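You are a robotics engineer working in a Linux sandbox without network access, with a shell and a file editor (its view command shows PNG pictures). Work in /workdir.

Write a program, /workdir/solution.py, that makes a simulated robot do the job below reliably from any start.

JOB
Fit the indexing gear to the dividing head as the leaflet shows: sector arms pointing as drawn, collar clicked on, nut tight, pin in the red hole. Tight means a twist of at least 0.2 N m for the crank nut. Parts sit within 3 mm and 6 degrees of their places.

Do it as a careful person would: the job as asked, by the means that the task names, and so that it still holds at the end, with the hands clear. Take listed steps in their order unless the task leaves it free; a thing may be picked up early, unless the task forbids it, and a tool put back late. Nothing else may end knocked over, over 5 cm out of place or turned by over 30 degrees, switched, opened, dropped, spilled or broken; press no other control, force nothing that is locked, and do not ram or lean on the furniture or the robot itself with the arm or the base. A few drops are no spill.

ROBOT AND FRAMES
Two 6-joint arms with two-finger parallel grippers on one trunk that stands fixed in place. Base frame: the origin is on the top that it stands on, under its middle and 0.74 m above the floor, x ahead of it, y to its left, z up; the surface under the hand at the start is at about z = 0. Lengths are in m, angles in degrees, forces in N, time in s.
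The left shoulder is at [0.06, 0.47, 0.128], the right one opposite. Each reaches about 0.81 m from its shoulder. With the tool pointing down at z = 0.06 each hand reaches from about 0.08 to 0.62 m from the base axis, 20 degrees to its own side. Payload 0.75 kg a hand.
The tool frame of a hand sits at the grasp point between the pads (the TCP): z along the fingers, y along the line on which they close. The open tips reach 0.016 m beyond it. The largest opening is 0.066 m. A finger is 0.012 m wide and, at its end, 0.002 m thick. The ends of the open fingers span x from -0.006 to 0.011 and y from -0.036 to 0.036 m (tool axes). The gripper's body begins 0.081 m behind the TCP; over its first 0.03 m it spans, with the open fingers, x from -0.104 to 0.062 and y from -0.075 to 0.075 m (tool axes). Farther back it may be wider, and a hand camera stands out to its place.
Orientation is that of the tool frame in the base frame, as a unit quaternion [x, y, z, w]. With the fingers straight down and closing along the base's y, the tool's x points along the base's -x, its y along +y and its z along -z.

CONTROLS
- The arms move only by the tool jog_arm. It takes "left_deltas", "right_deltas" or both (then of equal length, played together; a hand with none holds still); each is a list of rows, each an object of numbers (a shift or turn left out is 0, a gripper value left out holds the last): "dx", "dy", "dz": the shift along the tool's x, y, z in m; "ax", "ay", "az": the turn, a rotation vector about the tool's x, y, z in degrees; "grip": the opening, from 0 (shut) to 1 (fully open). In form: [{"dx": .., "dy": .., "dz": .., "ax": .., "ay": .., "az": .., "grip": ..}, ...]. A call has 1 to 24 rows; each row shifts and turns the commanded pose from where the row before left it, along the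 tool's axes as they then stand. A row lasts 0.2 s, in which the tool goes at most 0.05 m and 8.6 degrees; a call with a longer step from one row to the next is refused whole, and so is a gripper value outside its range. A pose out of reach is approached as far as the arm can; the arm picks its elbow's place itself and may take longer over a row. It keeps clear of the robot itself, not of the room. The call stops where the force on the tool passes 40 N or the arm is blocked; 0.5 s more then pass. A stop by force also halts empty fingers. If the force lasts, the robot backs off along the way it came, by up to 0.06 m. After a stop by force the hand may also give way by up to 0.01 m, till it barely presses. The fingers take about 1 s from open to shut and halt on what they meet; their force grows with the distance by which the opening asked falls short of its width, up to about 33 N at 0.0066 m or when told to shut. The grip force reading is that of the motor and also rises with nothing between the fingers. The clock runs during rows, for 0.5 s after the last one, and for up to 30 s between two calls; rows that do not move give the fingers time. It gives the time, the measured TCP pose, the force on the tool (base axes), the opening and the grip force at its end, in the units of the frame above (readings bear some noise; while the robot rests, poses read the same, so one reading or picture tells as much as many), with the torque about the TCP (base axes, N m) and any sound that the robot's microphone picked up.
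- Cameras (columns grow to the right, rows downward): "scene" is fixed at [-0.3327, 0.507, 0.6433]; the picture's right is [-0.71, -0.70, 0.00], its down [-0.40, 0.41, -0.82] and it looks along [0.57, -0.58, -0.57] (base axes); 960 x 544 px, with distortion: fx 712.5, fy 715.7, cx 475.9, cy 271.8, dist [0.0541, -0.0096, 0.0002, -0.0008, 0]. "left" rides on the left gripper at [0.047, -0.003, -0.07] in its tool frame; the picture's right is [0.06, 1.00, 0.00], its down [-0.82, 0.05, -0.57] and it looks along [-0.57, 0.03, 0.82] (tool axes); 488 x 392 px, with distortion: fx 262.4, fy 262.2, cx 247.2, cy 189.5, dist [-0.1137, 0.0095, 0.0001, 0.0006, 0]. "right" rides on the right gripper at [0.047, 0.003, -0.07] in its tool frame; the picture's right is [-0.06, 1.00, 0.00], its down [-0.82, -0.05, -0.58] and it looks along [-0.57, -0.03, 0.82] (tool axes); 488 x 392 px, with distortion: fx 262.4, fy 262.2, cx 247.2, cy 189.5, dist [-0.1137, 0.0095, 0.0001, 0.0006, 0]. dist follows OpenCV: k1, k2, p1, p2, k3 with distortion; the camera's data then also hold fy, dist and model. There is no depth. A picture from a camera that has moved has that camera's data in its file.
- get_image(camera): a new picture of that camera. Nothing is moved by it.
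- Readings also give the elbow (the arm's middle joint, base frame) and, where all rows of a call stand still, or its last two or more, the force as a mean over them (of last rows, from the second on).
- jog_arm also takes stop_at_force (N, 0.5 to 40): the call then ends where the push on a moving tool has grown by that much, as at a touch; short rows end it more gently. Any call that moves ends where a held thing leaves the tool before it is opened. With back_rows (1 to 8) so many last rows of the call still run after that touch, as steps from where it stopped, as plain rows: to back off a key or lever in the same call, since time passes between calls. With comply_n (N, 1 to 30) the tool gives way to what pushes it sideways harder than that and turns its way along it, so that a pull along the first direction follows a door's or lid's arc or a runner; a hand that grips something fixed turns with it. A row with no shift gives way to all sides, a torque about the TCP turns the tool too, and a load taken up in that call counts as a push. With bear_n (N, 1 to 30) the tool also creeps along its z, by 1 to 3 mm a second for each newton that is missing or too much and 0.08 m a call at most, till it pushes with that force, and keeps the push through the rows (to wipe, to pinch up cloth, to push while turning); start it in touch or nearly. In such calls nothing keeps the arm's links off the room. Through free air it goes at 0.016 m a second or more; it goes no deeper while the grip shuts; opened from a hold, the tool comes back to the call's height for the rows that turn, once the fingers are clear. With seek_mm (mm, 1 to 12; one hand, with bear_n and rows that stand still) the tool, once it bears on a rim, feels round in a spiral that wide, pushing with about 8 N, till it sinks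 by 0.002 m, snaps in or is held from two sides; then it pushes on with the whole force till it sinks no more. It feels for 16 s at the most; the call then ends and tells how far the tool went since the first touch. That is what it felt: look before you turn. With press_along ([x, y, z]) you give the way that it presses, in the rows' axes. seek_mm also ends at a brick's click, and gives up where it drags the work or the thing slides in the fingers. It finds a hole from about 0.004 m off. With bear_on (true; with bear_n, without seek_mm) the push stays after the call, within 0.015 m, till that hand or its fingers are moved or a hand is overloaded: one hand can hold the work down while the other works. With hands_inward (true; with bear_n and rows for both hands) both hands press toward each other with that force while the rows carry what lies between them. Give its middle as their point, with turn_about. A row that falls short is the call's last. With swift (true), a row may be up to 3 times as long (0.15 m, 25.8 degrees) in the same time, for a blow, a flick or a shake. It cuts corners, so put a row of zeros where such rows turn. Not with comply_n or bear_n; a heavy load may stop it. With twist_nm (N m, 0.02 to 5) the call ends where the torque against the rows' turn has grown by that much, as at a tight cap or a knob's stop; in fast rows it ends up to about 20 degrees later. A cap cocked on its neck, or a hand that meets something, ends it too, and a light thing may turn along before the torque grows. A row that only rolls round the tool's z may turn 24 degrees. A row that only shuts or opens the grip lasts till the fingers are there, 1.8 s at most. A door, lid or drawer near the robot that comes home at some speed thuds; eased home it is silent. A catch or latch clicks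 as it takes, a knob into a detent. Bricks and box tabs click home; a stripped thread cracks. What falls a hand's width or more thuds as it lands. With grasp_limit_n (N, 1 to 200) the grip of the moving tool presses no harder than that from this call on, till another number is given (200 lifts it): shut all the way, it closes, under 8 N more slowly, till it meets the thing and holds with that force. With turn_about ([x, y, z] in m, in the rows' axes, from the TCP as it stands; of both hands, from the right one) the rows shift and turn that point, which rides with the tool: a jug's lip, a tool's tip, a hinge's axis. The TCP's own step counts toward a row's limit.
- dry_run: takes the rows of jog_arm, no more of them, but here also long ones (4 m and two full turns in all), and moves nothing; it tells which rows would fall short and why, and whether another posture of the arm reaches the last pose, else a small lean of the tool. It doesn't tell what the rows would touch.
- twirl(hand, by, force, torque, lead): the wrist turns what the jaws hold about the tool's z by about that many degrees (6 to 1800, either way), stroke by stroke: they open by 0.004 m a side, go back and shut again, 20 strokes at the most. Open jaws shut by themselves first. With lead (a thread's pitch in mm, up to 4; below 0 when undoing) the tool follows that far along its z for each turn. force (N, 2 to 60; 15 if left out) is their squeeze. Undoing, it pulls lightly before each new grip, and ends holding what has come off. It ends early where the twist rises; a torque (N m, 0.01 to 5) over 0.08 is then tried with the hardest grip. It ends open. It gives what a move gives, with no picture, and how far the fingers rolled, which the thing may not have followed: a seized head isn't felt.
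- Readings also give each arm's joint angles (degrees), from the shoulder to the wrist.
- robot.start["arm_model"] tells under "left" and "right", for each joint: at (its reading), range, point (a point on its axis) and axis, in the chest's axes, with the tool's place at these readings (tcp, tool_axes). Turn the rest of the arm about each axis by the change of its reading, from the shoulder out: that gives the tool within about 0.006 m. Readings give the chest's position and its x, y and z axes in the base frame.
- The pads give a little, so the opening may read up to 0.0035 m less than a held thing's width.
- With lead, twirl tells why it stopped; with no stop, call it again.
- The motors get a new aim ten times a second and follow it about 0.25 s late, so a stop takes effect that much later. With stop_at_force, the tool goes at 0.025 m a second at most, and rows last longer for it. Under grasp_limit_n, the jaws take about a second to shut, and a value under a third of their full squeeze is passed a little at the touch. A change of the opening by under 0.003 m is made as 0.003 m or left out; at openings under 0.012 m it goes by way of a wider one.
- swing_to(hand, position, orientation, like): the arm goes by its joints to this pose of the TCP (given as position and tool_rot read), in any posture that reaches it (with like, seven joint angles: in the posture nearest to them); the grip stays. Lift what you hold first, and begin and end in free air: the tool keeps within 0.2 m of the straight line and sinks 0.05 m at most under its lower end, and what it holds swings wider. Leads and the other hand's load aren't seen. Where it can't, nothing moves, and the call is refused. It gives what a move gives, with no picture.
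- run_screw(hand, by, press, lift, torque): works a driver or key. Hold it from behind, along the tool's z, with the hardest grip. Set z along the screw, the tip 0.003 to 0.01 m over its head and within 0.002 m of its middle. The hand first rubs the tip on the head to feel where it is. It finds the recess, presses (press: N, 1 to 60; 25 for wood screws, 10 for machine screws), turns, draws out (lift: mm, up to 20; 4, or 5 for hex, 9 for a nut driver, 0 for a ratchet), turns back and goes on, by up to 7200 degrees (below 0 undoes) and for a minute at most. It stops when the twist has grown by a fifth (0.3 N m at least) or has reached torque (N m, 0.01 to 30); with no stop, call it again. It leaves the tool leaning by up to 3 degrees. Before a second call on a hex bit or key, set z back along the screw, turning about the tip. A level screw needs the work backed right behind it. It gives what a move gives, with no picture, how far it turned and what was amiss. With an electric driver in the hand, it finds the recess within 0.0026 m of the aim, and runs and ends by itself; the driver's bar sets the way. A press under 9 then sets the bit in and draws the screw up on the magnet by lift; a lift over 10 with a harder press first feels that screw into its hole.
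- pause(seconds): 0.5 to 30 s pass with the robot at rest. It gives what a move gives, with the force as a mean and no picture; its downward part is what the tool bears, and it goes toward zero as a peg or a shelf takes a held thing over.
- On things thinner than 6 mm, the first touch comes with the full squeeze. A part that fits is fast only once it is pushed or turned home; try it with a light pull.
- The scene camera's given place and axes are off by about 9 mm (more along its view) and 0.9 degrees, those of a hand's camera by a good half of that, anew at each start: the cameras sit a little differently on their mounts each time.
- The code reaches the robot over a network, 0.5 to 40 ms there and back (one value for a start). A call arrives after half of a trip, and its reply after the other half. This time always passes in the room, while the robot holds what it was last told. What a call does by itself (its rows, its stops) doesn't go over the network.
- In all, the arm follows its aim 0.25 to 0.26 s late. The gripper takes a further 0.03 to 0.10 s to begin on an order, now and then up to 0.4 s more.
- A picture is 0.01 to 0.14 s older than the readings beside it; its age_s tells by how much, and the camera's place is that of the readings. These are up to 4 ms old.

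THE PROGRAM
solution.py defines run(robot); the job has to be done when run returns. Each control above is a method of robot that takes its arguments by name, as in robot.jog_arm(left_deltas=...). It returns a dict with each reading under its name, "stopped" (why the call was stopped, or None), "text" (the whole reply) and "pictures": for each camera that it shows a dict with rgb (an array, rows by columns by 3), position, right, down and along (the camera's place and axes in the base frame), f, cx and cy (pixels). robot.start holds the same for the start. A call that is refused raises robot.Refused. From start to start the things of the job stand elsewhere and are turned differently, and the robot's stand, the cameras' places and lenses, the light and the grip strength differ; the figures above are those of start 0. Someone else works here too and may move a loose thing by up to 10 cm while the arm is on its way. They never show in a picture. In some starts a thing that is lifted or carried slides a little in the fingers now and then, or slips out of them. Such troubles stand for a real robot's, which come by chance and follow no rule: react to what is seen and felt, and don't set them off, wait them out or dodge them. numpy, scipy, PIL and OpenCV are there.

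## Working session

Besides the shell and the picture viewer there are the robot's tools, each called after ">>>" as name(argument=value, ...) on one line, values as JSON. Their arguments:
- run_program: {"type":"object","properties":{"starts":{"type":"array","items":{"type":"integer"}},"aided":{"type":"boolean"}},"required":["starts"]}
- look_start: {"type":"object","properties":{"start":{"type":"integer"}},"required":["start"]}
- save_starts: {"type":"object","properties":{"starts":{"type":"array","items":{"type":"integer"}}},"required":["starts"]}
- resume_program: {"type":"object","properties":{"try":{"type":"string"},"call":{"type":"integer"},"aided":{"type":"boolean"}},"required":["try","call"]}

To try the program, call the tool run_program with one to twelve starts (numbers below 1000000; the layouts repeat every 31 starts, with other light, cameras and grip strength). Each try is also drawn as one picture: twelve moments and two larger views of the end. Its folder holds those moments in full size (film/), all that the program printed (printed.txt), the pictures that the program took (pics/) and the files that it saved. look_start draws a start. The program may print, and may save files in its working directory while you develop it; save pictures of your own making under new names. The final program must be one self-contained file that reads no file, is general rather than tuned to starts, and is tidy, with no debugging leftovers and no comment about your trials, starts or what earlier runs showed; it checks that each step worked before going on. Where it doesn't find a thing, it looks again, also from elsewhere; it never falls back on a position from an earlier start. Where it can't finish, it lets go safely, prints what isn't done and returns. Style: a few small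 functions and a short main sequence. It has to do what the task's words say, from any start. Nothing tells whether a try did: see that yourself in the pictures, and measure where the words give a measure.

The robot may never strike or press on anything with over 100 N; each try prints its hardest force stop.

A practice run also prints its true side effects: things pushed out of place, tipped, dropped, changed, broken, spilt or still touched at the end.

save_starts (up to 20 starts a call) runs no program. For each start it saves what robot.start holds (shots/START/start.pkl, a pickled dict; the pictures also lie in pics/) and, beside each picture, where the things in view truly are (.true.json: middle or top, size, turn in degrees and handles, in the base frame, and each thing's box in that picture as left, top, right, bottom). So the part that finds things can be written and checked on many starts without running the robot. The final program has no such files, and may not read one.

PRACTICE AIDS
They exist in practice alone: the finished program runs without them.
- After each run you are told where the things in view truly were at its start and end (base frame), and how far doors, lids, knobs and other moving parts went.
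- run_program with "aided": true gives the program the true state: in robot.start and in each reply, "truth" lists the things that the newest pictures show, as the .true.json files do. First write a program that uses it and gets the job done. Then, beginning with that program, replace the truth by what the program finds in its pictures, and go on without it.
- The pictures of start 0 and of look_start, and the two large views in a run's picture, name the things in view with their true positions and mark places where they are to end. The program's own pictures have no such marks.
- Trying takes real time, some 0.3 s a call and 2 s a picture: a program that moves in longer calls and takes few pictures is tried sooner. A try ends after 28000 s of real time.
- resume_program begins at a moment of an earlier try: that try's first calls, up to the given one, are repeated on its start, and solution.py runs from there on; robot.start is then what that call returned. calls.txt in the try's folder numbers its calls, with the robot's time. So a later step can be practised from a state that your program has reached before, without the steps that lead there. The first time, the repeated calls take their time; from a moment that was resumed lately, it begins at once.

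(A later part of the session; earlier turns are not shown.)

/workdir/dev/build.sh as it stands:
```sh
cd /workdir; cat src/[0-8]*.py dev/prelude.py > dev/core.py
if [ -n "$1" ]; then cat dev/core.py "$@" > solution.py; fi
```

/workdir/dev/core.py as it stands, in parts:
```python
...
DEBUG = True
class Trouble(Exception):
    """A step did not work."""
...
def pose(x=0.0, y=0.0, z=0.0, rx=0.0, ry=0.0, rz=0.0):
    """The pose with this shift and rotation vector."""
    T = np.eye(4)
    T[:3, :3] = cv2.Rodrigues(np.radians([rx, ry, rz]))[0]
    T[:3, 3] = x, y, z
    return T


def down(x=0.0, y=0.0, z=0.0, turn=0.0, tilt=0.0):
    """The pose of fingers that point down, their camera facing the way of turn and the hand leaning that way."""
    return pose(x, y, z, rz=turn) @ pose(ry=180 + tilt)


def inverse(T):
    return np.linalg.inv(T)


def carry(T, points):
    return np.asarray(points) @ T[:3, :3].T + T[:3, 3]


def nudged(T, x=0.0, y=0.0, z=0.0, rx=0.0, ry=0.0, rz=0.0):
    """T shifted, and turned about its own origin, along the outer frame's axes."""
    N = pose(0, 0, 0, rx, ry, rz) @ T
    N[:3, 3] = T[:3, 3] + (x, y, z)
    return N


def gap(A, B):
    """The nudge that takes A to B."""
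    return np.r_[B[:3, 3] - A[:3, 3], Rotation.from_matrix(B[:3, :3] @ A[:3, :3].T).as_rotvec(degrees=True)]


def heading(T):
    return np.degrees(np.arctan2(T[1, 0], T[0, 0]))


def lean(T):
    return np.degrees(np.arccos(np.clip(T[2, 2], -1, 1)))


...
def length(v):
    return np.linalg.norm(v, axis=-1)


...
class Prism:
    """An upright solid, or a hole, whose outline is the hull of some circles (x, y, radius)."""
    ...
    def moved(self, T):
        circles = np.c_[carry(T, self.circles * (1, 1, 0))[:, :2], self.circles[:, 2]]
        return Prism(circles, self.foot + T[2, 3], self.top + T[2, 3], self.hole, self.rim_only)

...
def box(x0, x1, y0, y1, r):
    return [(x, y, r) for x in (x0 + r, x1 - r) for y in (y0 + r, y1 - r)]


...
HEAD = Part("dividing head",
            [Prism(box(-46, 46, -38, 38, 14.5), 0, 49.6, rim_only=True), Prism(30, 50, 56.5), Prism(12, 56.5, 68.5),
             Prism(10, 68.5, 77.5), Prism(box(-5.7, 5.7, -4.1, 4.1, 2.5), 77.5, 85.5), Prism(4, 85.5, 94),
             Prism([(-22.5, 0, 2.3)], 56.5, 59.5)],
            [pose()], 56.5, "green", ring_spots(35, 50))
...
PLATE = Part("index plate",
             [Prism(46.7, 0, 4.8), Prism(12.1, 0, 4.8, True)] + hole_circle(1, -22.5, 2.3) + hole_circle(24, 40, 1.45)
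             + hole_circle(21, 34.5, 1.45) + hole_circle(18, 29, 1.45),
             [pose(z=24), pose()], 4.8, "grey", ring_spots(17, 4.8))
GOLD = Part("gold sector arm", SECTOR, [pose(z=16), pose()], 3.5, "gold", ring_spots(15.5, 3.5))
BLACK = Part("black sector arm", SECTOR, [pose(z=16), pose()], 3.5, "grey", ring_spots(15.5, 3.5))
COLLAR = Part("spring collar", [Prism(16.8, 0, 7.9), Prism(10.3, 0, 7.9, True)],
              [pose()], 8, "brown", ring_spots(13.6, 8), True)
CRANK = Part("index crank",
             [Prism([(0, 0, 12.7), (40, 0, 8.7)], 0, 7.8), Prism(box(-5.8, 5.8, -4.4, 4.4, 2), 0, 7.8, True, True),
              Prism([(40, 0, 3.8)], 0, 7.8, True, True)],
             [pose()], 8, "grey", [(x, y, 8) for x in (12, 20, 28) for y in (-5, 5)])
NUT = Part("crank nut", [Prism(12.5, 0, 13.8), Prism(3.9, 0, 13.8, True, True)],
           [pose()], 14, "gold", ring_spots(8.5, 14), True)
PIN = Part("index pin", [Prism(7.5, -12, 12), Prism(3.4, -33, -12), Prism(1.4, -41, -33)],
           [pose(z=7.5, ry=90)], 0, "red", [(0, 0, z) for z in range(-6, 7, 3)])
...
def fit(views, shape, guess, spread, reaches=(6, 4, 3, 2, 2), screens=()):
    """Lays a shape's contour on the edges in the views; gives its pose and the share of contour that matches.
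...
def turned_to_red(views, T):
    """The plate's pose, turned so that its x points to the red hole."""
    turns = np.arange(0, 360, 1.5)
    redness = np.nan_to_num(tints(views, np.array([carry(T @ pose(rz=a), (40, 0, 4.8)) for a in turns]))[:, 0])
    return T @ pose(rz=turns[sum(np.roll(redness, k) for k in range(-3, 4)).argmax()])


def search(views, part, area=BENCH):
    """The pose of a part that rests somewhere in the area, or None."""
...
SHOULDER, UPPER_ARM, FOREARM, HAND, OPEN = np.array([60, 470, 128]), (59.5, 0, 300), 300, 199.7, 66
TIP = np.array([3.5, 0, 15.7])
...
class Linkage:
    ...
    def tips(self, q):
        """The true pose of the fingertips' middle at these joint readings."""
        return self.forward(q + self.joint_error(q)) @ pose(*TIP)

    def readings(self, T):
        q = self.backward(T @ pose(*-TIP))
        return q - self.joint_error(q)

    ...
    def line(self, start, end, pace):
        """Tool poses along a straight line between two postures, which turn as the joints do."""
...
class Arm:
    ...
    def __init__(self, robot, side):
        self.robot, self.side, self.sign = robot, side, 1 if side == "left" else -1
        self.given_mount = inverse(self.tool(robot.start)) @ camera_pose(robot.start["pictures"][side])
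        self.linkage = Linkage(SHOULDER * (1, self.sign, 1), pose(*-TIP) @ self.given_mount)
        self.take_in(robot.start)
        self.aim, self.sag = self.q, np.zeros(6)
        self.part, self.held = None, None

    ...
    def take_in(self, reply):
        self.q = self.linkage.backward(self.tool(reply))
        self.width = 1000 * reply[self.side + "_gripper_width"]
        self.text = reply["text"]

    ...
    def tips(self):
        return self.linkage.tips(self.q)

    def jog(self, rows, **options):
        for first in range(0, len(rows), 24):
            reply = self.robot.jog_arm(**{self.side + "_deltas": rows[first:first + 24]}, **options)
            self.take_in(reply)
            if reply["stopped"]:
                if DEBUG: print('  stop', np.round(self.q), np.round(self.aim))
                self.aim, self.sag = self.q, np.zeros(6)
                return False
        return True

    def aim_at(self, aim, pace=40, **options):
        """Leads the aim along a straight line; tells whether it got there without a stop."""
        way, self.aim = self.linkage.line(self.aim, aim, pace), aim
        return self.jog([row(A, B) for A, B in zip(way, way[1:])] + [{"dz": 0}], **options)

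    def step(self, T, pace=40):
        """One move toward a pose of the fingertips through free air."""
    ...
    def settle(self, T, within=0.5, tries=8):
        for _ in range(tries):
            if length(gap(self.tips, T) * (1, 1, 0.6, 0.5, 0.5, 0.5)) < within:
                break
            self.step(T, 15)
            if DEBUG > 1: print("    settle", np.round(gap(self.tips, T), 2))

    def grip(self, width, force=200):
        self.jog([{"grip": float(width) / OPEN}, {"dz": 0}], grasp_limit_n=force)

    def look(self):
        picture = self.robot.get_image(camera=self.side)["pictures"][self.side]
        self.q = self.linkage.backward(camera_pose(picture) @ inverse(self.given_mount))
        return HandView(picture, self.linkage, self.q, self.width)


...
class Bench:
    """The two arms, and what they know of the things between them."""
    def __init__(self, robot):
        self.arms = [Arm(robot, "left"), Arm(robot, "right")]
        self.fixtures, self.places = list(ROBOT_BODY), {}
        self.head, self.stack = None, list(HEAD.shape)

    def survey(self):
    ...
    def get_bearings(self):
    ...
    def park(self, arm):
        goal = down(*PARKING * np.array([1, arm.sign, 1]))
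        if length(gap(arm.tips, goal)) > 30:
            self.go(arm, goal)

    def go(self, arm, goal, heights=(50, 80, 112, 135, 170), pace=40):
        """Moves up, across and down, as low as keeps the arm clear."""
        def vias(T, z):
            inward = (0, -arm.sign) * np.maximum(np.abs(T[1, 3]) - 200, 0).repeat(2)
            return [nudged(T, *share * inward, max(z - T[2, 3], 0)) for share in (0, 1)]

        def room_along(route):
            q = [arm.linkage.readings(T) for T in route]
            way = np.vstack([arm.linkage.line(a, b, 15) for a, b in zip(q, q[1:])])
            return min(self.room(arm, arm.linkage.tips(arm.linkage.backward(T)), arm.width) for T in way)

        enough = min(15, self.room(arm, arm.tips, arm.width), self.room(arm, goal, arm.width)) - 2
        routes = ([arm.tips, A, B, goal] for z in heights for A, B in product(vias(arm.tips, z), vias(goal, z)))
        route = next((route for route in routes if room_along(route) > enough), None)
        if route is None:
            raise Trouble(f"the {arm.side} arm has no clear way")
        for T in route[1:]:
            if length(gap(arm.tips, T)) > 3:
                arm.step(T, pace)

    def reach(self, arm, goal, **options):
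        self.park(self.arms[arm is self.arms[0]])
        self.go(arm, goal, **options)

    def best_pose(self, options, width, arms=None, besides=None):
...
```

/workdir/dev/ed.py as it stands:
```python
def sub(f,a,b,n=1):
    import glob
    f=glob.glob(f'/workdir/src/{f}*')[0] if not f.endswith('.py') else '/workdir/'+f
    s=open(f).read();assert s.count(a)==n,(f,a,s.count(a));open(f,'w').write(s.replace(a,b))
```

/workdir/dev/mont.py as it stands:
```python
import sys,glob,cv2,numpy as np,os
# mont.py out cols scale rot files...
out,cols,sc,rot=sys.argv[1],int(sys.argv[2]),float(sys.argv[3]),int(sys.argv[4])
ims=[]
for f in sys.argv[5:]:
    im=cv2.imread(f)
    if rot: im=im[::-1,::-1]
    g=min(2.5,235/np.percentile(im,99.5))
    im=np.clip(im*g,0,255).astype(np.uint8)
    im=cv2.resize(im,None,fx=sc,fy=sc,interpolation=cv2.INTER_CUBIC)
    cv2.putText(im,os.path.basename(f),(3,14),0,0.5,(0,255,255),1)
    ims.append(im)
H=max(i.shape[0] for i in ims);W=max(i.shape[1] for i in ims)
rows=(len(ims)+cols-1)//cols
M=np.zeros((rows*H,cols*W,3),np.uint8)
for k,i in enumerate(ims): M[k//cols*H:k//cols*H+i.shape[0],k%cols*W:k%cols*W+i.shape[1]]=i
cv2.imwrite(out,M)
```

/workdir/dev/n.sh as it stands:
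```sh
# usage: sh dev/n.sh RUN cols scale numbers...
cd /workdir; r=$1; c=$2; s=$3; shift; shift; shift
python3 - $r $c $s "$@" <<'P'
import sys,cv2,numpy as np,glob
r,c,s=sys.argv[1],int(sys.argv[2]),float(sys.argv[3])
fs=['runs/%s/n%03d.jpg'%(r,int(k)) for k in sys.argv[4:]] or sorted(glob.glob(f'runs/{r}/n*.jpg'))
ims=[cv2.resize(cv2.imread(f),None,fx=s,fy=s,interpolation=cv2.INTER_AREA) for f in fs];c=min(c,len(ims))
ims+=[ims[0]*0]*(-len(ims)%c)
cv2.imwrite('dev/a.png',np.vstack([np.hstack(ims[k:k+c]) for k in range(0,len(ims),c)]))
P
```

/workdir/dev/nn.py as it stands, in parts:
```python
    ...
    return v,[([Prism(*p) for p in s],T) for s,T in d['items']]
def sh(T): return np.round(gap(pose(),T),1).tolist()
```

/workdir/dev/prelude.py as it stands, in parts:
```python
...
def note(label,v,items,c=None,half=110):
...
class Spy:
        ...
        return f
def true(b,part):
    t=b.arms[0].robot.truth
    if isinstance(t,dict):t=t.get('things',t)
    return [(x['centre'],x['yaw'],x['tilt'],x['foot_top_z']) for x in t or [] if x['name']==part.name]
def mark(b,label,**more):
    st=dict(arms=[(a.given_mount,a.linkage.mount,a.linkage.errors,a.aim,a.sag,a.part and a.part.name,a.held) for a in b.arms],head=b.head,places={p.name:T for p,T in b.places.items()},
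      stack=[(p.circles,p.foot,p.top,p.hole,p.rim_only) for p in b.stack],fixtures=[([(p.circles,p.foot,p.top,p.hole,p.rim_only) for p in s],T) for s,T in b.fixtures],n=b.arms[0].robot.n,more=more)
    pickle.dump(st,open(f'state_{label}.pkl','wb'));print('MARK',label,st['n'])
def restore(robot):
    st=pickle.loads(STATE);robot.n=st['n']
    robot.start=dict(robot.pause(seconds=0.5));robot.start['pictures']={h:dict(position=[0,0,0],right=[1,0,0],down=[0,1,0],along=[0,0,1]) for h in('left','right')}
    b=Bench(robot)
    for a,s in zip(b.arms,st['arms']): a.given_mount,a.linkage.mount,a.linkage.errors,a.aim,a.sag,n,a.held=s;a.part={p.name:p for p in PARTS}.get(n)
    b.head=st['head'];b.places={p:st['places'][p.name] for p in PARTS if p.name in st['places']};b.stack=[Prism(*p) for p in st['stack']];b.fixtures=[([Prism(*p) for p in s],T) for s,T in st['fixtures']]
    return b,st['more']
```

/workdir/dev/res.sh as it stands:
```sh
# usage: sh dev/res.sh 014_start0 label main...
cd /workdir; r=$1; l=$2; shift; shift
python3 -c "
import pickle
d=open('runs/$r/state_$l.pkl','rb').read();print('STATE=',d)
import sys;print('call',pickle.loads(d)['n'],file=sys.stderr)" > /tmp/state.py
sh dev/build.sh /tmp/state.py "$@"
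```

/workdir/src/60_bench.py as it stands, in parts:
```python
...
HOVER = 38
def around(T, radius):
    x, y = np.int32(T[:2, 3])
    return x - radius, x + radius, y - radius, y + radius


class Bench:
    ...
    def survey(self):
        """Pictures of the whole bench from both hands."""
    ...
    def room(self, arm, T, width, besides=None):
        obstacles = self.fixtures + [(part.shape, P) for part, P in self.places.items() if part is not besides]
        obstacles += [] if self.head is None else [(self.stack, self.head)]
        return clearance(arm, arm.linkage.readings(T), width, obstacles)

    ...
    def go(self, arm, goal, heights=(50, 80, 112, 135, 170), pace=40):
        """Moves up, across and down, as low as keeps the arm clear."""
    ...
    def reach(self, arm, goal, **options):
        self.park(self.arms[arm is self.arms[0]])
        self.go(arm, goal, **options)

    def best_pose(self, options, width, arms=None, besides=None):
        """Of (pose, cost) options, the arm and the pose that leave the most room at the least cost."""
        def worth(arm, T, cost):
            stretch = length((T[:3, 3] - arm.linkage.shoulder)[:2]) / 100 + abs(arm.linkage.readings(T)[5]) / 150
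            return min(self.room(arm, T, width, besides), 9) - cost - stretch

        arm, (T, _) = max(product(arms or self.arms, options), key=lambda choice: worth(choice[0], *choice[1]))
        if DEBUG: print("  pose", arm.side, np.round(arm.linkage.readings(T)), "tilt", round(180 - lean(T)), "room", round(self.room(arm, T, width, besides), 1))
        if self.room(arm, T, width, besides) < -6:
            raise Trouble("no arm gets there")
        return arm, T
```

View /workdir/dev/a.png

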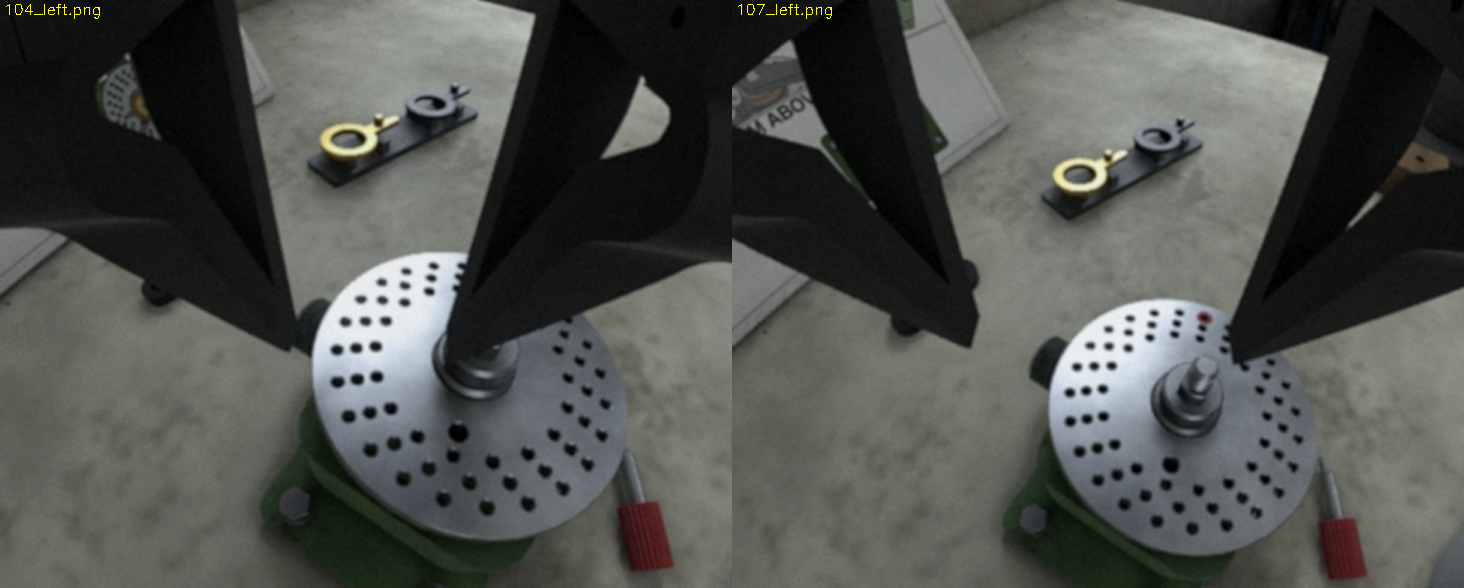

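```bash
cd /workdir && cat > /tmp/e.py <<'E'
from ed import sub
s=open('src/60_bench.py').read()
s=s[:s.index('    def best_pose')]+'''    def ease(self, arm, T, width, besides=None):
        """How well an arm gets at a pose: the room that it has, less for stretch, twist and lean."""
        stretch = length((T[:3, 3] - arm.linkage.shoulder)[:2]) / 100 + abs(arm.linkage.readings(T)[5]) / 150
        return min(self.room(arm, T, width, besides), 9) - stretch - (180 - lean(T)) / 4

    def easiest(self, arm, poses, width):
        return max(poses, key=lambda T: self.ease(arm, T, width))


'''
open('src/60_bench.py','w').write(s)
sub('25','56.5, 59.5)','56.5, 60.5)')
sub('50','''    def grip(self''','''    def descend(self, T, heights=(8, 4, 0)):
        """Comes down in stages, so that the joints' play stays taken up on one side."""
        for height in heights:
            self.step(nudged(T, z=height), 8)
            if DEBUG: print("    descend", height, gap(self.tips, T))

    def rise(self, height):
        self.step(nudged(self.tips, z=height), 10)

    def grip(self''')
sub('dev/prelude.py','def true(b,part):','def sh(T): return np.round(gap(pose(),T),1).tolist()\ndef true(b,part):')
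E
./py /tmp/e.py
cat > src/70_take.py <<'E'
# ---------------------------------------------------------------- taking a part

TURNS, TILTS = range(0, 360, 15), (0, -12, 12, -24, 24)
SEATS = {PLATE: pose(z=56.5), GOLD: pose(z=61.5, rz=-45), BLACK: pose(z=65, rz=-135), COLLAR: pose(z=68.5),
         CRANK: pose(z=77.5), NUT: pose(z=85.5), PIN: pose(40, 0, 97.5)}
WIDTHS = {PLATE: 35.5, GOLD: 38, BLACK: 38, COLLAR: 34, CRANK: 25.5, NUT: 25.5, PIN: 15}
RESTS = {PLATE: [Prism(43, -24, 0)], **dict.fromkeys((GOLD, BLACK), [Prism(box(-22, 58, -17, 17, 1), -16, 0)])}
# The plate is wider than the jaws open: one finger goes into its bore and one onto its rim.
GRASPS = {PLATE: [pose(rz=a) @ down(0, y, 0.3) for a in TURNS for y in (-28.85, 28.85)],
          **dict.fromkeys((GOLD, BLACK), [down(0, 0, -0.5, a, tilt) for a in (0, 180) for tilt in TILTS]),
          COLLAR: [down(0, 0, 2.5, a, tilt) for a in TURNS for tilt in TILTS],
          CRANK: [down(2, 0, 2, a, tilt) for a in (0, 180) for tilt in TILTS],
          NUT: [down(0, 0, 5, a, tilt) @ pose(TIP[0]) for a in TURNS for tilt in TILTS]}


def opening(part):
    return WIDTHS[part] + 13


def choose_grasp(bench, part):
    """The arm and the grasp that do best both where the part lies and over its seat."""
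    def worth(arm, grasp):
        over_seat = 0 if part.is_round else bench.ease(arm, nudged(bench.head @ SEATS[part] @ grasp, z=45), OPEN)
        return bench.ease(arm, bench.places[part] @ grasp, opening(part), part) + over_seat

    return max(product(bench.arms, GRASPS[part]), key=lambda choice: worth(*choice))


def look_around(bench, arm, part, place):
    """Looks for a part that is not at its place any more: first nearby, then all over the bench."""
    bench.places.pop(part, None)
    arm.grip(OPEN)
    views = []
    for turn in (0, 90, 180, -90):
        spots = [pose(*place[:2, 3], z, rz=turn + a) @ down(x) for x in (-50, 0, 50) for z in (130, 170) for a in (-20, 20)]
        spot = bench.easiest(arm, spots, OPEN)
        if bench.room(arm, spot, OPEN) > 8:
            bench.reach(arm, spot)
            views.append(arm.look())
    found = search(views, part, around(place, 170)) if views else None
    found = search(bench.survey(), part) if found is None else found
    if found is None:
        raise Trouble(f"the {part.name} was not found")
    bench.places[part] = found


def close_in(bench, arm, part, grasp):
    """Brings the open fingers round a part under the camera's eye; false if it isn't there."""
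    bench.reach(arm, nudged(bench.places[part] @ grasp, z=HOVER))
    arm.grip(opening(part))
    for height in (24, 16, 12):
        view = arm.look()
        T, share = fit([view], part.shape, bench.places[part], (3, 3, 1.5, 0.5, 0.5, 0.01 if part.is_round else 3))
        if DEBUG: print("  close", note(part.name, view, [(part.shape, T)]), gap(bench.places[part], T), round(share, 2))
        if share < 0.5:
            return False
        bench.places[part] = T
        arm.descend(T @ grasp, [height])
    arm.descend(T @ grasp, (5, 0))
    arm.settle(T @ grasp, 1.2, 3)
    return True


def weigh_up(arm, view):
    """Measures how the held part sits in the fingers; tells whether it is still there."""
    spread = (2, 2, 2, 4, 4, 0.01 if arm.part.is_round else 3)
    T, share = max((fit([view], arm.part.shape, arm.tips @ pose(ry=slip) @ arm.held, spread, (8, 6, 4, 3, 2, 2))
                    for slip in (0, -10, 10)), key=lambda found: found[1])
    if DEBUG: print("  held", gap(arm.held, inverse(arm.tips) @ T), round(share, 2), round(arm.width, 1))
    arm.held = inverse(arm.tips) @ T
    return share > 0.5 and abs(arm.width - WIDTHS[arm.part]) < 4


def take(bench, part):
    """Picks a part up; gives the arm that holds it."""
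    for _ in range(5):
        arm, grasp = choose_grasp(bench, part)
        if DEBUG: print("take", part.name, arm.side, arm.linkage.readings(bench.places[part] @ grasp), round(180 - lean(bench.places[part] @ grasp)), round(bench.room(arm, bench.places[part] @ grasp, opening(part), part), 1))
        if close_in(bench, arm, part, grasp):
            arm.grip(0)
            place = bench.places.pop(part)
            arm.part, arm.held = part, inverse(arm.tips) @ place
            arm.rise(25)
            view = arm.look()
            there = weigh_up(arm, view)
            if DEBUG: note("held", view, [(part.shape, arm.tips @ arm.held)]); print("  grasp", gap(grasp, inverse(arm.held)))
            if there:
                bench.fixtures += [(RESTS[part], place)] if part in RESTS else []
                return arm
            raise Trouble("not held")
        look_around(bench, arm, part, bench.places[part])
    raise Trouble(f"the {part.name} could not be taken")


E
cat > src/75_fit.py <<'E'
# ---------------------------------------------------------------- working at the spindle

STUD_TOP = 95
ON_HEAD = (2, 2, 2, 0.5, 0.5, 1)


def sight(bench, arm):
    """Measures the held part and the dividing head in one picture."""
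    view = arm.look()
    if not weigh_up(arm, view):
        raise Trouble(f"the {arm.part.name} slipped from the fingers")
    held = (arm.part.shape, arm.tips @ arm.held)
    T, share = fit([view], bench.stack, bench.head, ON_HEAD, screens=[held])
    if DEBUG: print("  sight", note("sight", view, [(bench.stack, T), held], carry(T, (0, 0, 75))), gap(bench.head, T), round(share, 2))
    if share < 0.5:
        raise Trouble("the dividing head was not made out")
    bench.head = T


def bring_over(bench, arm):
    """Carries the held part to just over the spindle; gives the fingertips' pose that seats it."""
    turns = TURNS if arm.part.is_round else [0]
    seat = max((SEATS[arm.part] @ pose(rz=a) for a in turns),
               key=lambda seat: bench.ease(arm, bench.head @ seat @ inverse(arm.held), arm.width + 8))
    height = STUD_TOP - seat[2, 3]
    aside = pose(-12, 1.6 * arm.held[1, 3])
    bench.go(arm, nudged(bench.head @ seat @ inverse(arm.held) @ aside, z=height + 14))
    sight(bench, arm)
    goal = bench.head @ seat @ inverse(arm.held)
    arm.descend(goal, (height + 9, height + 4))
    return goal


def let_go(arm, by=5):
    arm.grip(WIDTHS[arm.part] + by)
    arm.part = None


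def inspect(bench, arm, part):
    """The pose of a part on the spindle, from its seat; None if it is not on."""
    arm.rise(max(STUD_TOP + 12 - arm.tips[2, 3], 0))
    arm.grip(OPEN)
    bench.go(arm, bench.easiest(arm, [bench.head @ down(0, 0, STUD_TOP + 14, a) @ pose(-12) for a in TURNS], OPEN))
    view, seat = arm.look(), SEATS[part]
    screens, spread = [(bench.stack, bench.head)], (0.7, 0.7, 3, 4, 4, 0.01 if part.is_round else 4)
    guesses = [bench.head @ seat @ pose(z=z) for z in np.arange(0, STUD_TOP + 1 - seat[2, 3], 3.5)]
    if part is PLATE:
        guesses = [turned_to_red([view], fit([view], part.shape[:1], T, spread, (10, 6, 4, 2))[0]) for T in guesses]
    elif not part.is_round:
        guesses = [T @ pose(rz=a) for T in guesses[:5] for a in range(0, 360, 10)]
    T, share = max((fit([view], part.shape, T, spread, screens=screens) for T in guesses), key=lambda found: found[1])
    off = inverse(bench.head @ seat) @ T
    if DEBUG: print("  inspect", note("inspect", view, [(part.shape, T), screens[0]]), sh(off), round(share, 2), true(bench, part))
    return off if share > 0.5 else None


def add_to_stack(bench, part, off):
    bench.stack += [prism.moved(SEATS[part] @ pose(rz=heading(off))) for prism in part.shape]


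def rub_round(bench, arm, off, by):
    """Turns the plate by pressing both fingertips on its face."""
    width = 64
    poses = [bench.head @ down(0, 0, SEATS[PLATE][2, 3] + off[2, 3] + PLATE.face, a - by / 2) for a in (0, 180)]
    start = bench.easiest(arm, poses, width)
    bench.go(arm, nudged(start, z=45))
    arm.grip(width)
    arm.descend(start, (12, 5, -4))
    end = nudged(start, z=-4, rz=by)
    arm.aim_at(arm.aim + arm.linkage.readings(end) - arm.linkage.readings(nudged(start, z=-4)), 40, 3)


def fit_plate(bench):
    arm = take(bench, PLATE)
    arm.descend(bring_over(bench, arm), (35, 28.5))
    let_go(arm, 3.5)
    for _ in range(6):
        off = inspect(bench, arm, PLATE)
        if off[2, 3] < 1.5 and lean(off) < 2 and abs(heading(off)) < 4:
            return add_to_stack(bench, PLATE, off)
        rub_round(bench, arm, off, -np.clip(heading(off) + 10 * np.sign(heading(off)), -60, 60))
    raise Trouble("the plate did not drop onto its dowel")


def fit_sector(bench, part):
    arm = take(bench, part)
    if DEBUG: mark(bench, part.name[:4] + "_held")
    arm.descend(bring_over(bench, arm), (22, 14, 9, 4, 0))
    if DEBUG: view = arm.look(); weigh_up(arm, view); print(sh(inverse(bench.head) @ arm.tips @ arm.held), true(bench, part)); note("low", view, [(part.shape, arm.tips @ arm.held)])
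    let_go(arm, 4)
    off = inspect(bench, arm, part)
    add_to_stack(bench, part, off)


E
cat > /tmp/e.py <<'E'
from ed import sub
sub('40','def line(self, start, end, pace):','def line(self, start, end, pace, swing=8):')
sub('40','np.cos(np.radians(8))','np.cos(np.radians(swing))')
sub('50','def aim_at(self, aim, pace=40, **options):','def aim_at(self, aim, pace=40, swing=8, **options):')
sub('50','line(self.aim, aim, pace), aim','line(self.aim, aim, pace, swing), aim')
E
./py /tmp/e.py
cat > dev/m1.py <<'E'
def run(robot):
    b,_=restore(Spy(robot))
    fit_plate(b);mark(b,'plate')
    fit_sector(b,GOLD);mark(b,'gold')
    fit_sector(b,BLACK);mark(b,'black')
E
sh dev/res.sh 014_start0 surveyed dev/m1.py
```

```text
call 51
```

>>> resume_program(try="014_start0", call=51, aided=true)

```text
start 0: the program crashed; ended at 80 s after 18 calls; force stops 0; side effects: none; picture: runs/017_start0/film.png
truly, at the start (base frame, m): index plate middle [0.275, 0.201, 0.027], turned -17.0 degrees; gold sector arm middle [0.323, -0.137, 0.022], turned -106.0 degrees; black sector arm middle [0.301, -0.214, 0.022], turned -106.0 degrees; index crank middle [0.345, 0.005, 0.004], turned 87.0 degrees; index pin middle [0.107, -0.005, 0.008], turned -148.0 degrees; spring collar middle [0.175, 0.25, 0.004], turned 20.0 degrees; crank nut middle [0.08, 0.123, 0.007], turned -113.0 degrees; arm rest middle [0.313, -0.172, 0.008], turned -106.0 degrees; disc rest middle [0.275, 0.201, 0.012], turned -52.0 degrees; leaflet middle [0.522, 0.043, 0.133], turned -88.0 degrees; pin block middle [0.11, -0.3, 0.015], turned -90.0 degrees
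truly, at the end (base frame, m): index plate middle [0.303, 0.112, 0.003], turned -4.0 degrees; gold sector arm middle [0.323, -0.137, 0.022], turned -106.0 degrees; black sector arm middle [0.301, -0.214, 0.022], turned -106.0 degrees; index crank middle [0.345, 0.005, 0.004], turned 87.0 degrees; index pin middle [0.107, -0.005, 0.008], turned -148.0 degrees; spring collar middle [0.175, 0.25, 0.004], turned 20.0 degrees; crank nut middle [0.08, 0.123, 0.007], turned -113.0 degrees; disc rest middle [0.271, 0.205, 0.012], turned -51.0 degrees; pin block middle [0.11, -0.3, 0.015], turned -90.0 degrees; leaflet middle [0.522, 0.043, 0.133], turned -88.0 degrees; arm rest middle [0.313, -0.172, 0.008], turned -106.0 degrees
take index plate left [-48.8   3.9 123.8  -0.3  51.3 -59. ] 0 51.4
  close 0 [ 0.2 -0.1 -0.4 -0.3 -0.1 -0.1] 0.87
    descend 24 [  0.5   2.9 -23.9   0.2   0.1   0.2]
  close 1 [ 0.1  0.1  0.1  0.  -0.   0. ] 0.86
    descend 16 [  0.2   1.2 -16.2   0.1  -0.1  -0.1]
  close 2 [ 0.2  0.2  0.1  0.  -0.  -0. ] 0.86
    descend 12 [ -0.1  -0.2 -12.6  -0.4  -0.1  -0. ]
    descend 5 [ 0.7 -0.8 -4.  -0.2  0.2 -0. ]
    descend 0 [-0.5  0.1 -0.1  0.2  0.1 -0. ]
  held [-0.9  0.1 -0.4 -0.1  0.  -1.7] 0.83 35.5
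  grasp [ 0.7  0.3 -1.5 -0.3 -0.1 -1.7]
   [69 jog_arm] stopped in row 3 (left hand): the held thing left the tool; the commanded pose is now the measured one
  stop [-48.  -5. 114.  -1.  69. -58.] [-48.  -6. 114.  -1.  69. -59.]
Traceback (most recent call last):
  File "solution.py", line 972, in run
    fit_plate(b);mark(b,'plate')
    ~~~~~~~~~^^^
  File "solution.py", line 908, in fit_plate
    arm.descend(bring_over(bench, arm), (35, 28.5))
                ~~~~~~~~~~^^^^^^^^^^^^
  File "solution.py", line 860, in bring_over
    bench.go(arm, nudged(bench.head @ seat @ inverse(arm.held) @ aside, z=height + 14))
    ~~~~~~~~^^^^^^^^^^^^^^^^^^^^^^^^^^^^^^^^^^^^^^^^^^^^^^^^^^^^^^^^^^^^^^^^^^^^^^^^^^^
  File "solution.py", line 725, in go
    arm.step(T, pace)
    ~~~~~~~~^^^^^^^^^
  File "solution.py", line 587, in step
    raise Trouble(f"the {self.side} arm was stopped on its way")
<run_path>.Trouble: the left arm was stopped on its way
```

```bash
cd /workdir && tail -5 runs/017_start0/calls.txt; ls runs/017_start0/film runs/017_start0/pics | tr '\n' ' '; ./py dev/mont.py dev/a.png 2 0.8 0 $(ls runs/017_start0/film/*.png | tail -6 | head -4)
```

```text
65 75.5 s jog_arm
66 76.8 s jog_arm
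67 78.3 s jog_arm
68 78.4 s get_image
69 80.3 s jog_arm
runs/017_start0/film: 00_58s.png 01_58s.png 02_65s.png 03_65s.png 04_65s.png 05_70s.png 06_70s.png 07_76s.png 08_76s.png 09_76s.png 10_80s.png 11_80s.png  runs/017_start0/pics: 062_right.json 062_right.png 071_left.json 071_left.png 073_left.json 073_left.png 075_left.json 075_left.png 082_left.json 082_left.png 
```

View /workdir/runs/017_start0/film.png

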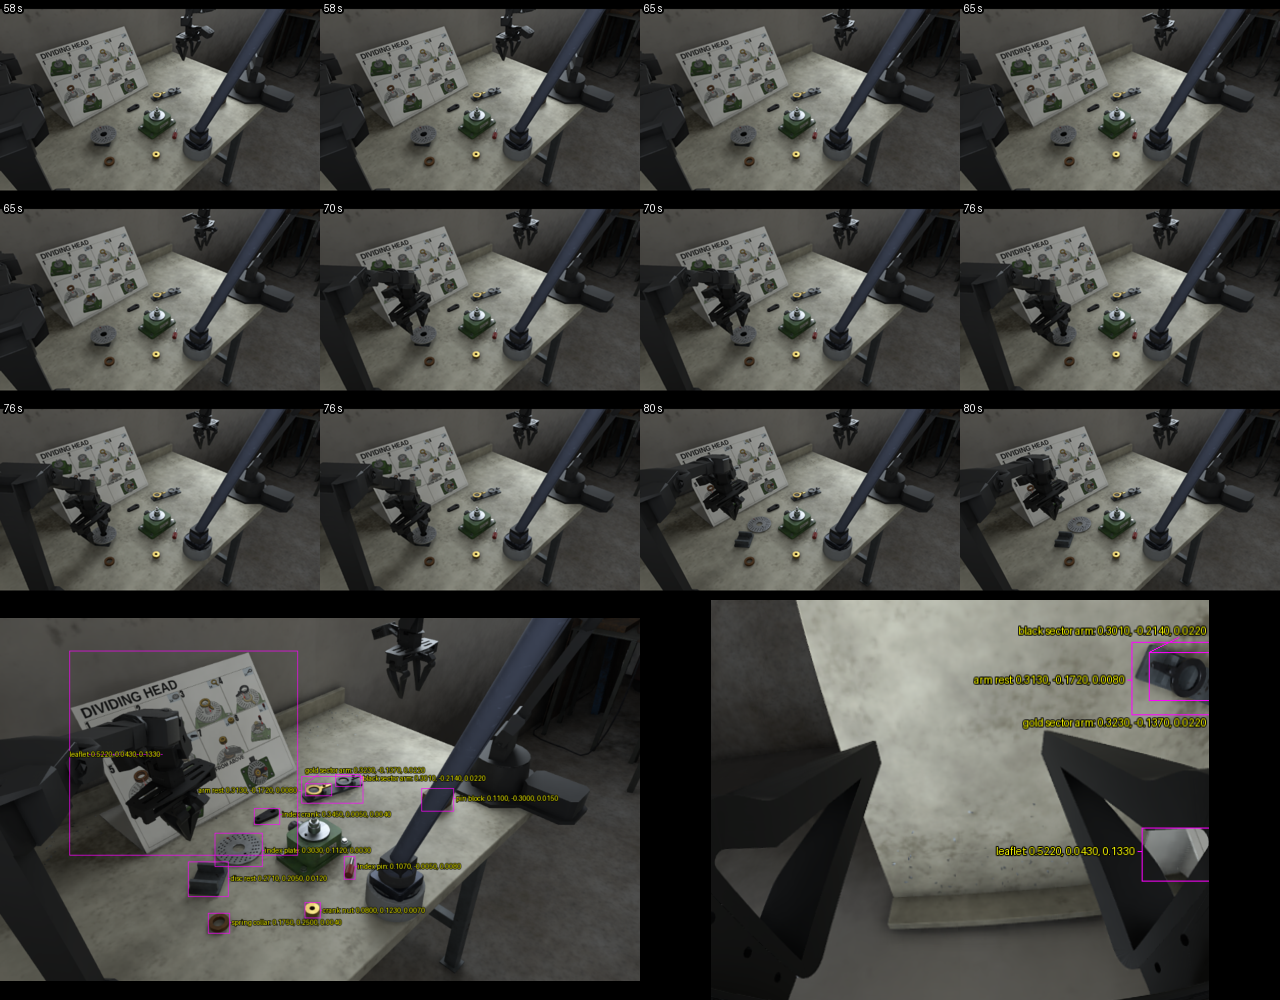

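```bash
cd /workdir && cat > /tmp/e.py <<'E'
from ed import sub
s=open('src/75_fit.py').read()
s=s[:s.index('def rub_round')]+'''def put_on_plate(bench, arm):
    arm.descend(bring_over(bench, arm), (35, 28.5))
    let_go(arm, 3.5)


def settle_plate(bench, arm, part, off):
    """Turns the plate, with both fingertips pressed on its face, till its hole has passed over the dowel."""
    by = -np.clip(heading(off) + np.copysign(10, heading(off)), -60, 60)
    face = (SEATS[part] @ off)[2, 3] + part.face
    start = bench.easiest(arm, [bench.head @ down(0, 0, face - 4, a - by / 2) for a in (0, 180)], OPEN)
    bench.go(arm, nudged(start, z=48))
    arm.descend(start, (16, 9, 0))
    arm.push(start, nudged(start, rz=by))


def put_on_sector(bench, arm):
    arm.descend(bring_over(bench, arm), (22, 14, 9, 4, 0))
    if DEBUG: peek(bench, arm)
    let_go(arm, 4)


def settle_sector(bench, arm, part, off):
    raise NotImplementedError


STEPS = {PLATE: (put_on_plate, settle_plate), GOLD: (put_on_sector, settle_sector), BLACK: (put_on_sector, settle_sector)}


def is_seated(off):
    return off is not None and length(off[:3, 3]) < 1.6 and lean(off) < 2.5 and abs(heading(off)) < 3


def fit_part(bench, part):
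    """Puts a part on and works it home, looking at it after every move."""
    put_on, settle = STEPS[part]
    off = None
    for _ in range(10):
        try:
            if off is None:
                put_on(bench, take(bench, part))
            else:
                settle(bench, bench.busy, part, off)
        except Trouble as trouble:
            print(trouble)
            bench.busy.part = None
        off = inspect(bench, bench.busy, part)
        if is_seated(off):
            return add_to_stack(bench, part, off)
    raise Trouble(f"the {part.name} is not in its place")


'''
open('src/75_fit.py','w').write(s)
sub('60','''        self.head, self.stack = None, list(HEAD.shape)
''','''        self.head, self.stack, self.busy = None, list(HEAD.shape), self.arms[0]
''')
sub('60','''        self.park(self.arms[arm is self.arms[0]])
''','''        self.park(self.arms[arm is self.arms[0]])
        self.busy = arm
''')
sub('60','heights=(50, 80, 112, 135, 170), pace=40','heights=(50, 80, 109, 135, 170)')
sub('60','arm.step(T, pace)','arm.step(T, 20 if arm.part else 40)')
sub('50','''    def rise(self''','''    def push(self, A, B, **options):
        """Moves the aim on as from pose A to B, wherever the fingers are held up."""
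        return self.aim_at(self.aim + self.linkage.readings(B) - self.linkage.readings(A), 3, 3, **options)

    def rise(self''')
sub('50','if DEBUG: print("    descend"','if DEBUG > 1 or DEBUG and arm_low(self, height): print("    descend"')
sub('70','''        arm, grasp = choose_grasp(bench, part)
''','''        if part not in bench.places:
            look_around(bench, bench.busy, part)
        arm, grasp = choose_grasp(bench, part)
''')
sub('70','''        look_around(bench, arm, part, bench.places[part])
''','''        arm.last_touch = bench.places.pop(part)
''')
sub('70','def look_around(bench, arm, part, place):','def look_around(bench, arm, part):')
sub('70','''    bench.places.pop(part, None)
    arm.grip(OPEN)
    views = []
''','''    arm.grip(OPEN)
    views, place = [], arm.last_touch
''')
sub('50','self.part, self.held = None, None','self.part, self.held, self.last_touch = None, None, self.tips')
sub('50','''            self.take_in(reply)
            if reply["stopped"]:''','''            self.take_in(reply)
            self.last_touch = self.tips if self.part else self.last_touch
            if reply["stopped"]:''')
open('dev/prelude.py','a').write('''def arm_low(a,h): return a.part is not None
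def peek(b,a,label='peek'):
    v=a.look();weigh_up(a,v);print('  peek',note(label,v,[(a.part.shape,a.tips@a.held),(b.stack,b.head)]),sh(inverse(b.head@SEATS[a.part])@a.tips@a.held),true(b,a.part))
''')
sub('dev/prelude.py',"n=b.arms[0].robot.n,more=more)","n=b.arms[0].robot.n,more=more,busy=b.arms.index(b.busy))")
sub('dev/prelude.py',"    return b,st['more']","    b.busy=b.arms[st.get('busy',0)]\n    return b,st['more']")
E
./py /tmp/e.py
cat > dev/m1.py <<'E'
def run(robot):
    if 'STATE' in globals(): b,more=restore(Spy(robot))
    else: b=Bench(Spy(robot));b.get_bearings();mark(b,'surveyed');more={}
    for k,p in enumerate(STEPS):
        if k>=more.get('done',0): fit_part(b,p);mark(b,str(k+1),done=k+1)
E
sh dev/res.sh 014_start0 surveyed dev/m1.py
```

```text
call 51
```

>>> resume_program(try="014_start0", call=51, aided=true)

```text
start 0: the program crashed; ended at 212 s after 116 calls; force stops 0; side effects: none; picture: runs/018_start0/film.png
truly, at the start (base frame, m): index plate middle [0.275, 0.201, 0.027], turned -17.0 degrees; gold sector arm middle [0.323, -0.137, 0.022], turned -106.0 degrees; black sector arm middle [0.301, -0.214, 0.022], turned -106.0 degrees; index crank middle [0.345, 0.005, 0.004], turned 87.0 degrees; index pin middle [0.107, -0.005, 0.008], turned -148.0 degrees; spring collar middle [0.175, 0.25, 0.004], turned 20.0 degrees; crank nut middle [0.08, 0.123, 0.007], turned -113.0 degrees; arm rest middle [0.313, -0.172, 0.008], turned -106.0 degrees; disc rest middle [0.275, 0.201, 0.012], turned -52.0 degrees; leaflet middle [0.522, 0.043, 0.133], turned -88.0 degrees; pin block middle [0.11, -0.3, 0.015], turned -90.0 degrees
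truly, at the end (base frame, m): index plate middle [0.19, 0.01, 0.059], turned -91.0 degrees; gold sector arm middle [0.323, -0.137, 0.022], turned -106.0 degrees; black sector arm middle [0.301, -0.214, 0.022], turned -106.0 degrees; index crank middle [0.345, 0.005, 0.004], turned 87.0 degrees; index pin middle [0.107, -0.005, 0.008], turned -148.0 degrees; spring collar middle [0.175, 0.25, 0.004], turned 20.0 degrees; crank nut middle [0.08, 0.123, 0.007], turned -113.0 degrees; arm rest middle [0.313, -0.172, 0.008], turned -106.0 degrees; disc rest middle [0.275, 0.201, 0.012], turned -52.0 degrees; pin block middle [0.11, -0.3, 0.015], turned -90.0 degrees; leaflet middle [0.522, 0.043, 0.133], turned -88.0 degrees
take index plate left [-48.8   3.9 123.8  -0.3  51.3 -59. ] 0 51.4
  close 0 [ 0.3 -0.  -0.4 -0.2 -0.1 -0.2] 0.87
  close 1 [-0.1 -0.1  0.1 -0.1  0.   0. ] 0.87
  close 2 [-0.1  0.2  0.2 -0.   0.   0. ] 0.88
  held [-1.   0.3 -0.6 -0.1  0.  -1.5] 0.83 35.5
  grasp [ 0.5  0.2 -2.  -0.3  0.1 -1.5]
  held [ 0.   0.1 -0.2 -0.6 -0.  -0.2] 0.83 35.5
  sight 4 [-1.3 -0.2  3.  -0.5  0.3 -0.1] 0.69
    descend 47.5 [  2.5  -0.7 -42.9  -0.8  -0.3   0.1]
    descend 42.5 [  0.8  -0.6 -41.7   0.1   0.1   0.2]
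    descend 35 [ -1.1  -0.2 -40.    0.5   0.1   0.2]
    descend 28.5 [ -0.9  -0.1 -31.    0.2   0.2  -0.2]
  inspect 5 [0.3, 1.3, -3.4, 0.4, 0.4, 0.1] 0.96 [([0.19, 0.01, 0.059], -90.0, 0, [0.056, 0.061])]
  inspect 6 [0.3, 1.1, -3.3, 0.5, 0.3, -1.1] 0.97 [([0.19, 0.01, 0.059], -91.0, 0, [0.056, 0.061])]
  inspect 7 [0.2, 1.5, -3.2, 0.4, 0.4, 1.2] 0.97 [([0.19, 0.01, 0.059], -89.0, 0, [0.056, 0.061])]
  inspect 8 [0.4, 0.9, -3.4, 0.3, 0.3, -1.1] 0.97 [([0.19, 0.01, 0.059], -91.0, 0, [0.056, 0.061])]
  inspect 9 [0.3, 1.6, -3.1, 0.3, 0.4, 1.4] 0.96 [([0.19, 0.01, 0.059], -89.0, 0, [0.056, 0.061])]
  inspect 10 [0.3, 1.1, -3.3, 0.4, 0.4, -0.8] 0.98 [([0.19, 0.01, 0.059], -91.0, 0, [0.056, 0.061])]
  inspect 11 [0.2, 1.8, -3.2, 0.3, 0.3, 1.4] 0.97 [([0.19, 0.01, 0.059], -89.0, 0, [0.056, 0.061])]
  inspect 12 [0.3, 1.2, -3.2, 0.3, 0.3, -0.9] 0.97 [([0.19, 0.01, 0.059], -91.0, 0, [0.056, 0.061])]
  inspect 13 [0.3, 1.7, -3.2, 0.3, 0.3, 1.3] 0.98 [([0.19, 0.01, 0.059], -89.0, 0, [0.056, 0.061])]
  inspect 14 [0.3, 1.2, -3.2, 0.3, 0.3, -1.1] 0.98 [([0.19, 0.01, 0.059], -91.0, 0, [0.056, 0.061])]
Traceback (most recent call last):
  File "solution.py", line 1002, in run
    if k>=more.get('done',0): fit_part(b,p);mark(b,str(k+1),done=k+1)
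                              ~~~~~~~~^^^^^
  File "solution.py", line 949, in fit_part
    raise Trouble(f"the {part.name} is not in its place")
<run_path>.Trouble: the index plate is not in its place
```

```bash
cd /workdir && sh dev/n.sh 018_start0 3 1 3 4 5
```

```text
(no output)
```

View /workdir/dev/a.png

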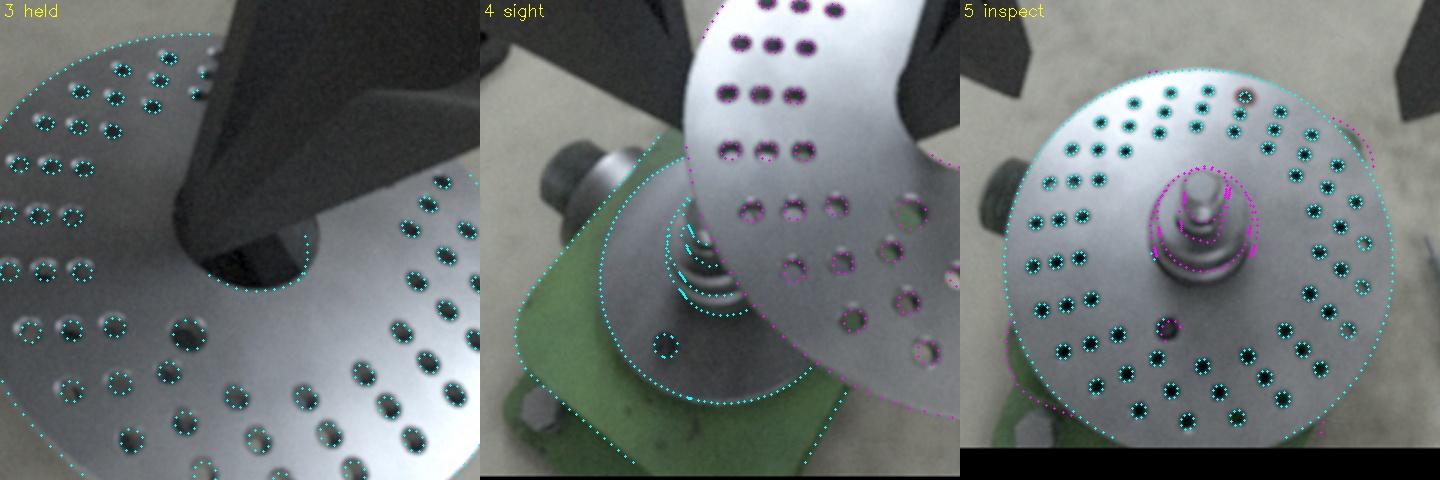

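```bash
cd /workdir && cat > /tmp/e.py <<'E'
from ed import sub
sub('75','''ON_HEAD = (2, 2, 2, 0.5, 0.5, 1)
''','''

def check_head(bench, view, screen):
    """Corrects the head's pose; only the plate's holes tell its height and lean better than the arm does."""
    spread = (2, 2, 1, 0.3, 0.3, 1) if len(bench.stack) > len(HEAD.shape) else (2, 2, 0.04, 0.02, 0.02, 0.2)
    T, share = fit([view], bench.stack, bench.head, spread, screens=[screen])
    if DEBUG: print("  head", gap(bench.head, T), round(share, 2))
    if share > 0.5:
        bench.head = T
''')
sub('75','''    T, share = fit([view], bench.stack, bench.head, ON_HEAD, screens=[held])
    if DEBUG: print("  sight", note("sight", view, [(bench.stack, T), held], carry(T, (0, 0, 75))), gap(bench.head, T), round(share, 2))
    if share < 0.5:
        raise Trouble("the dividing head was not made out")
    bench.head = T
''','''    check_head(bench, view, held)
    if DEBUG: print("  sight", note("sight", view, [(bench.stack, bench.head), held], carry(bench.head, (0, 0, 75))))
''')
sub('75','''    screens, spread = [(bench''','''    if part is not PLATE:
        check_head(bench, view, (part.shape, bench.head @ seat))
    screens, spread = [(bench''')
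sub('75','''    bench.stack += [''','''    if part is PLATE:
        bench.head = bench.head @ SEATS[part] @ off @ inverse(SEATS[part] @ pose(rz=heading(off)))
    bench.stack += [''')
sub('75','length(off[:3, 3]) < 1.6 and','length(off[:2, 3]) < 3 and abs(off[2, 3]) < 2 and')
sub('50','nudged(T, z=height), 8)','nudged(T, z=height), 3)')
E
./py /tmp/e.py; sh dev/res.sh 014_start0 surveyed dev/m1.py
```

```text
call 51
```

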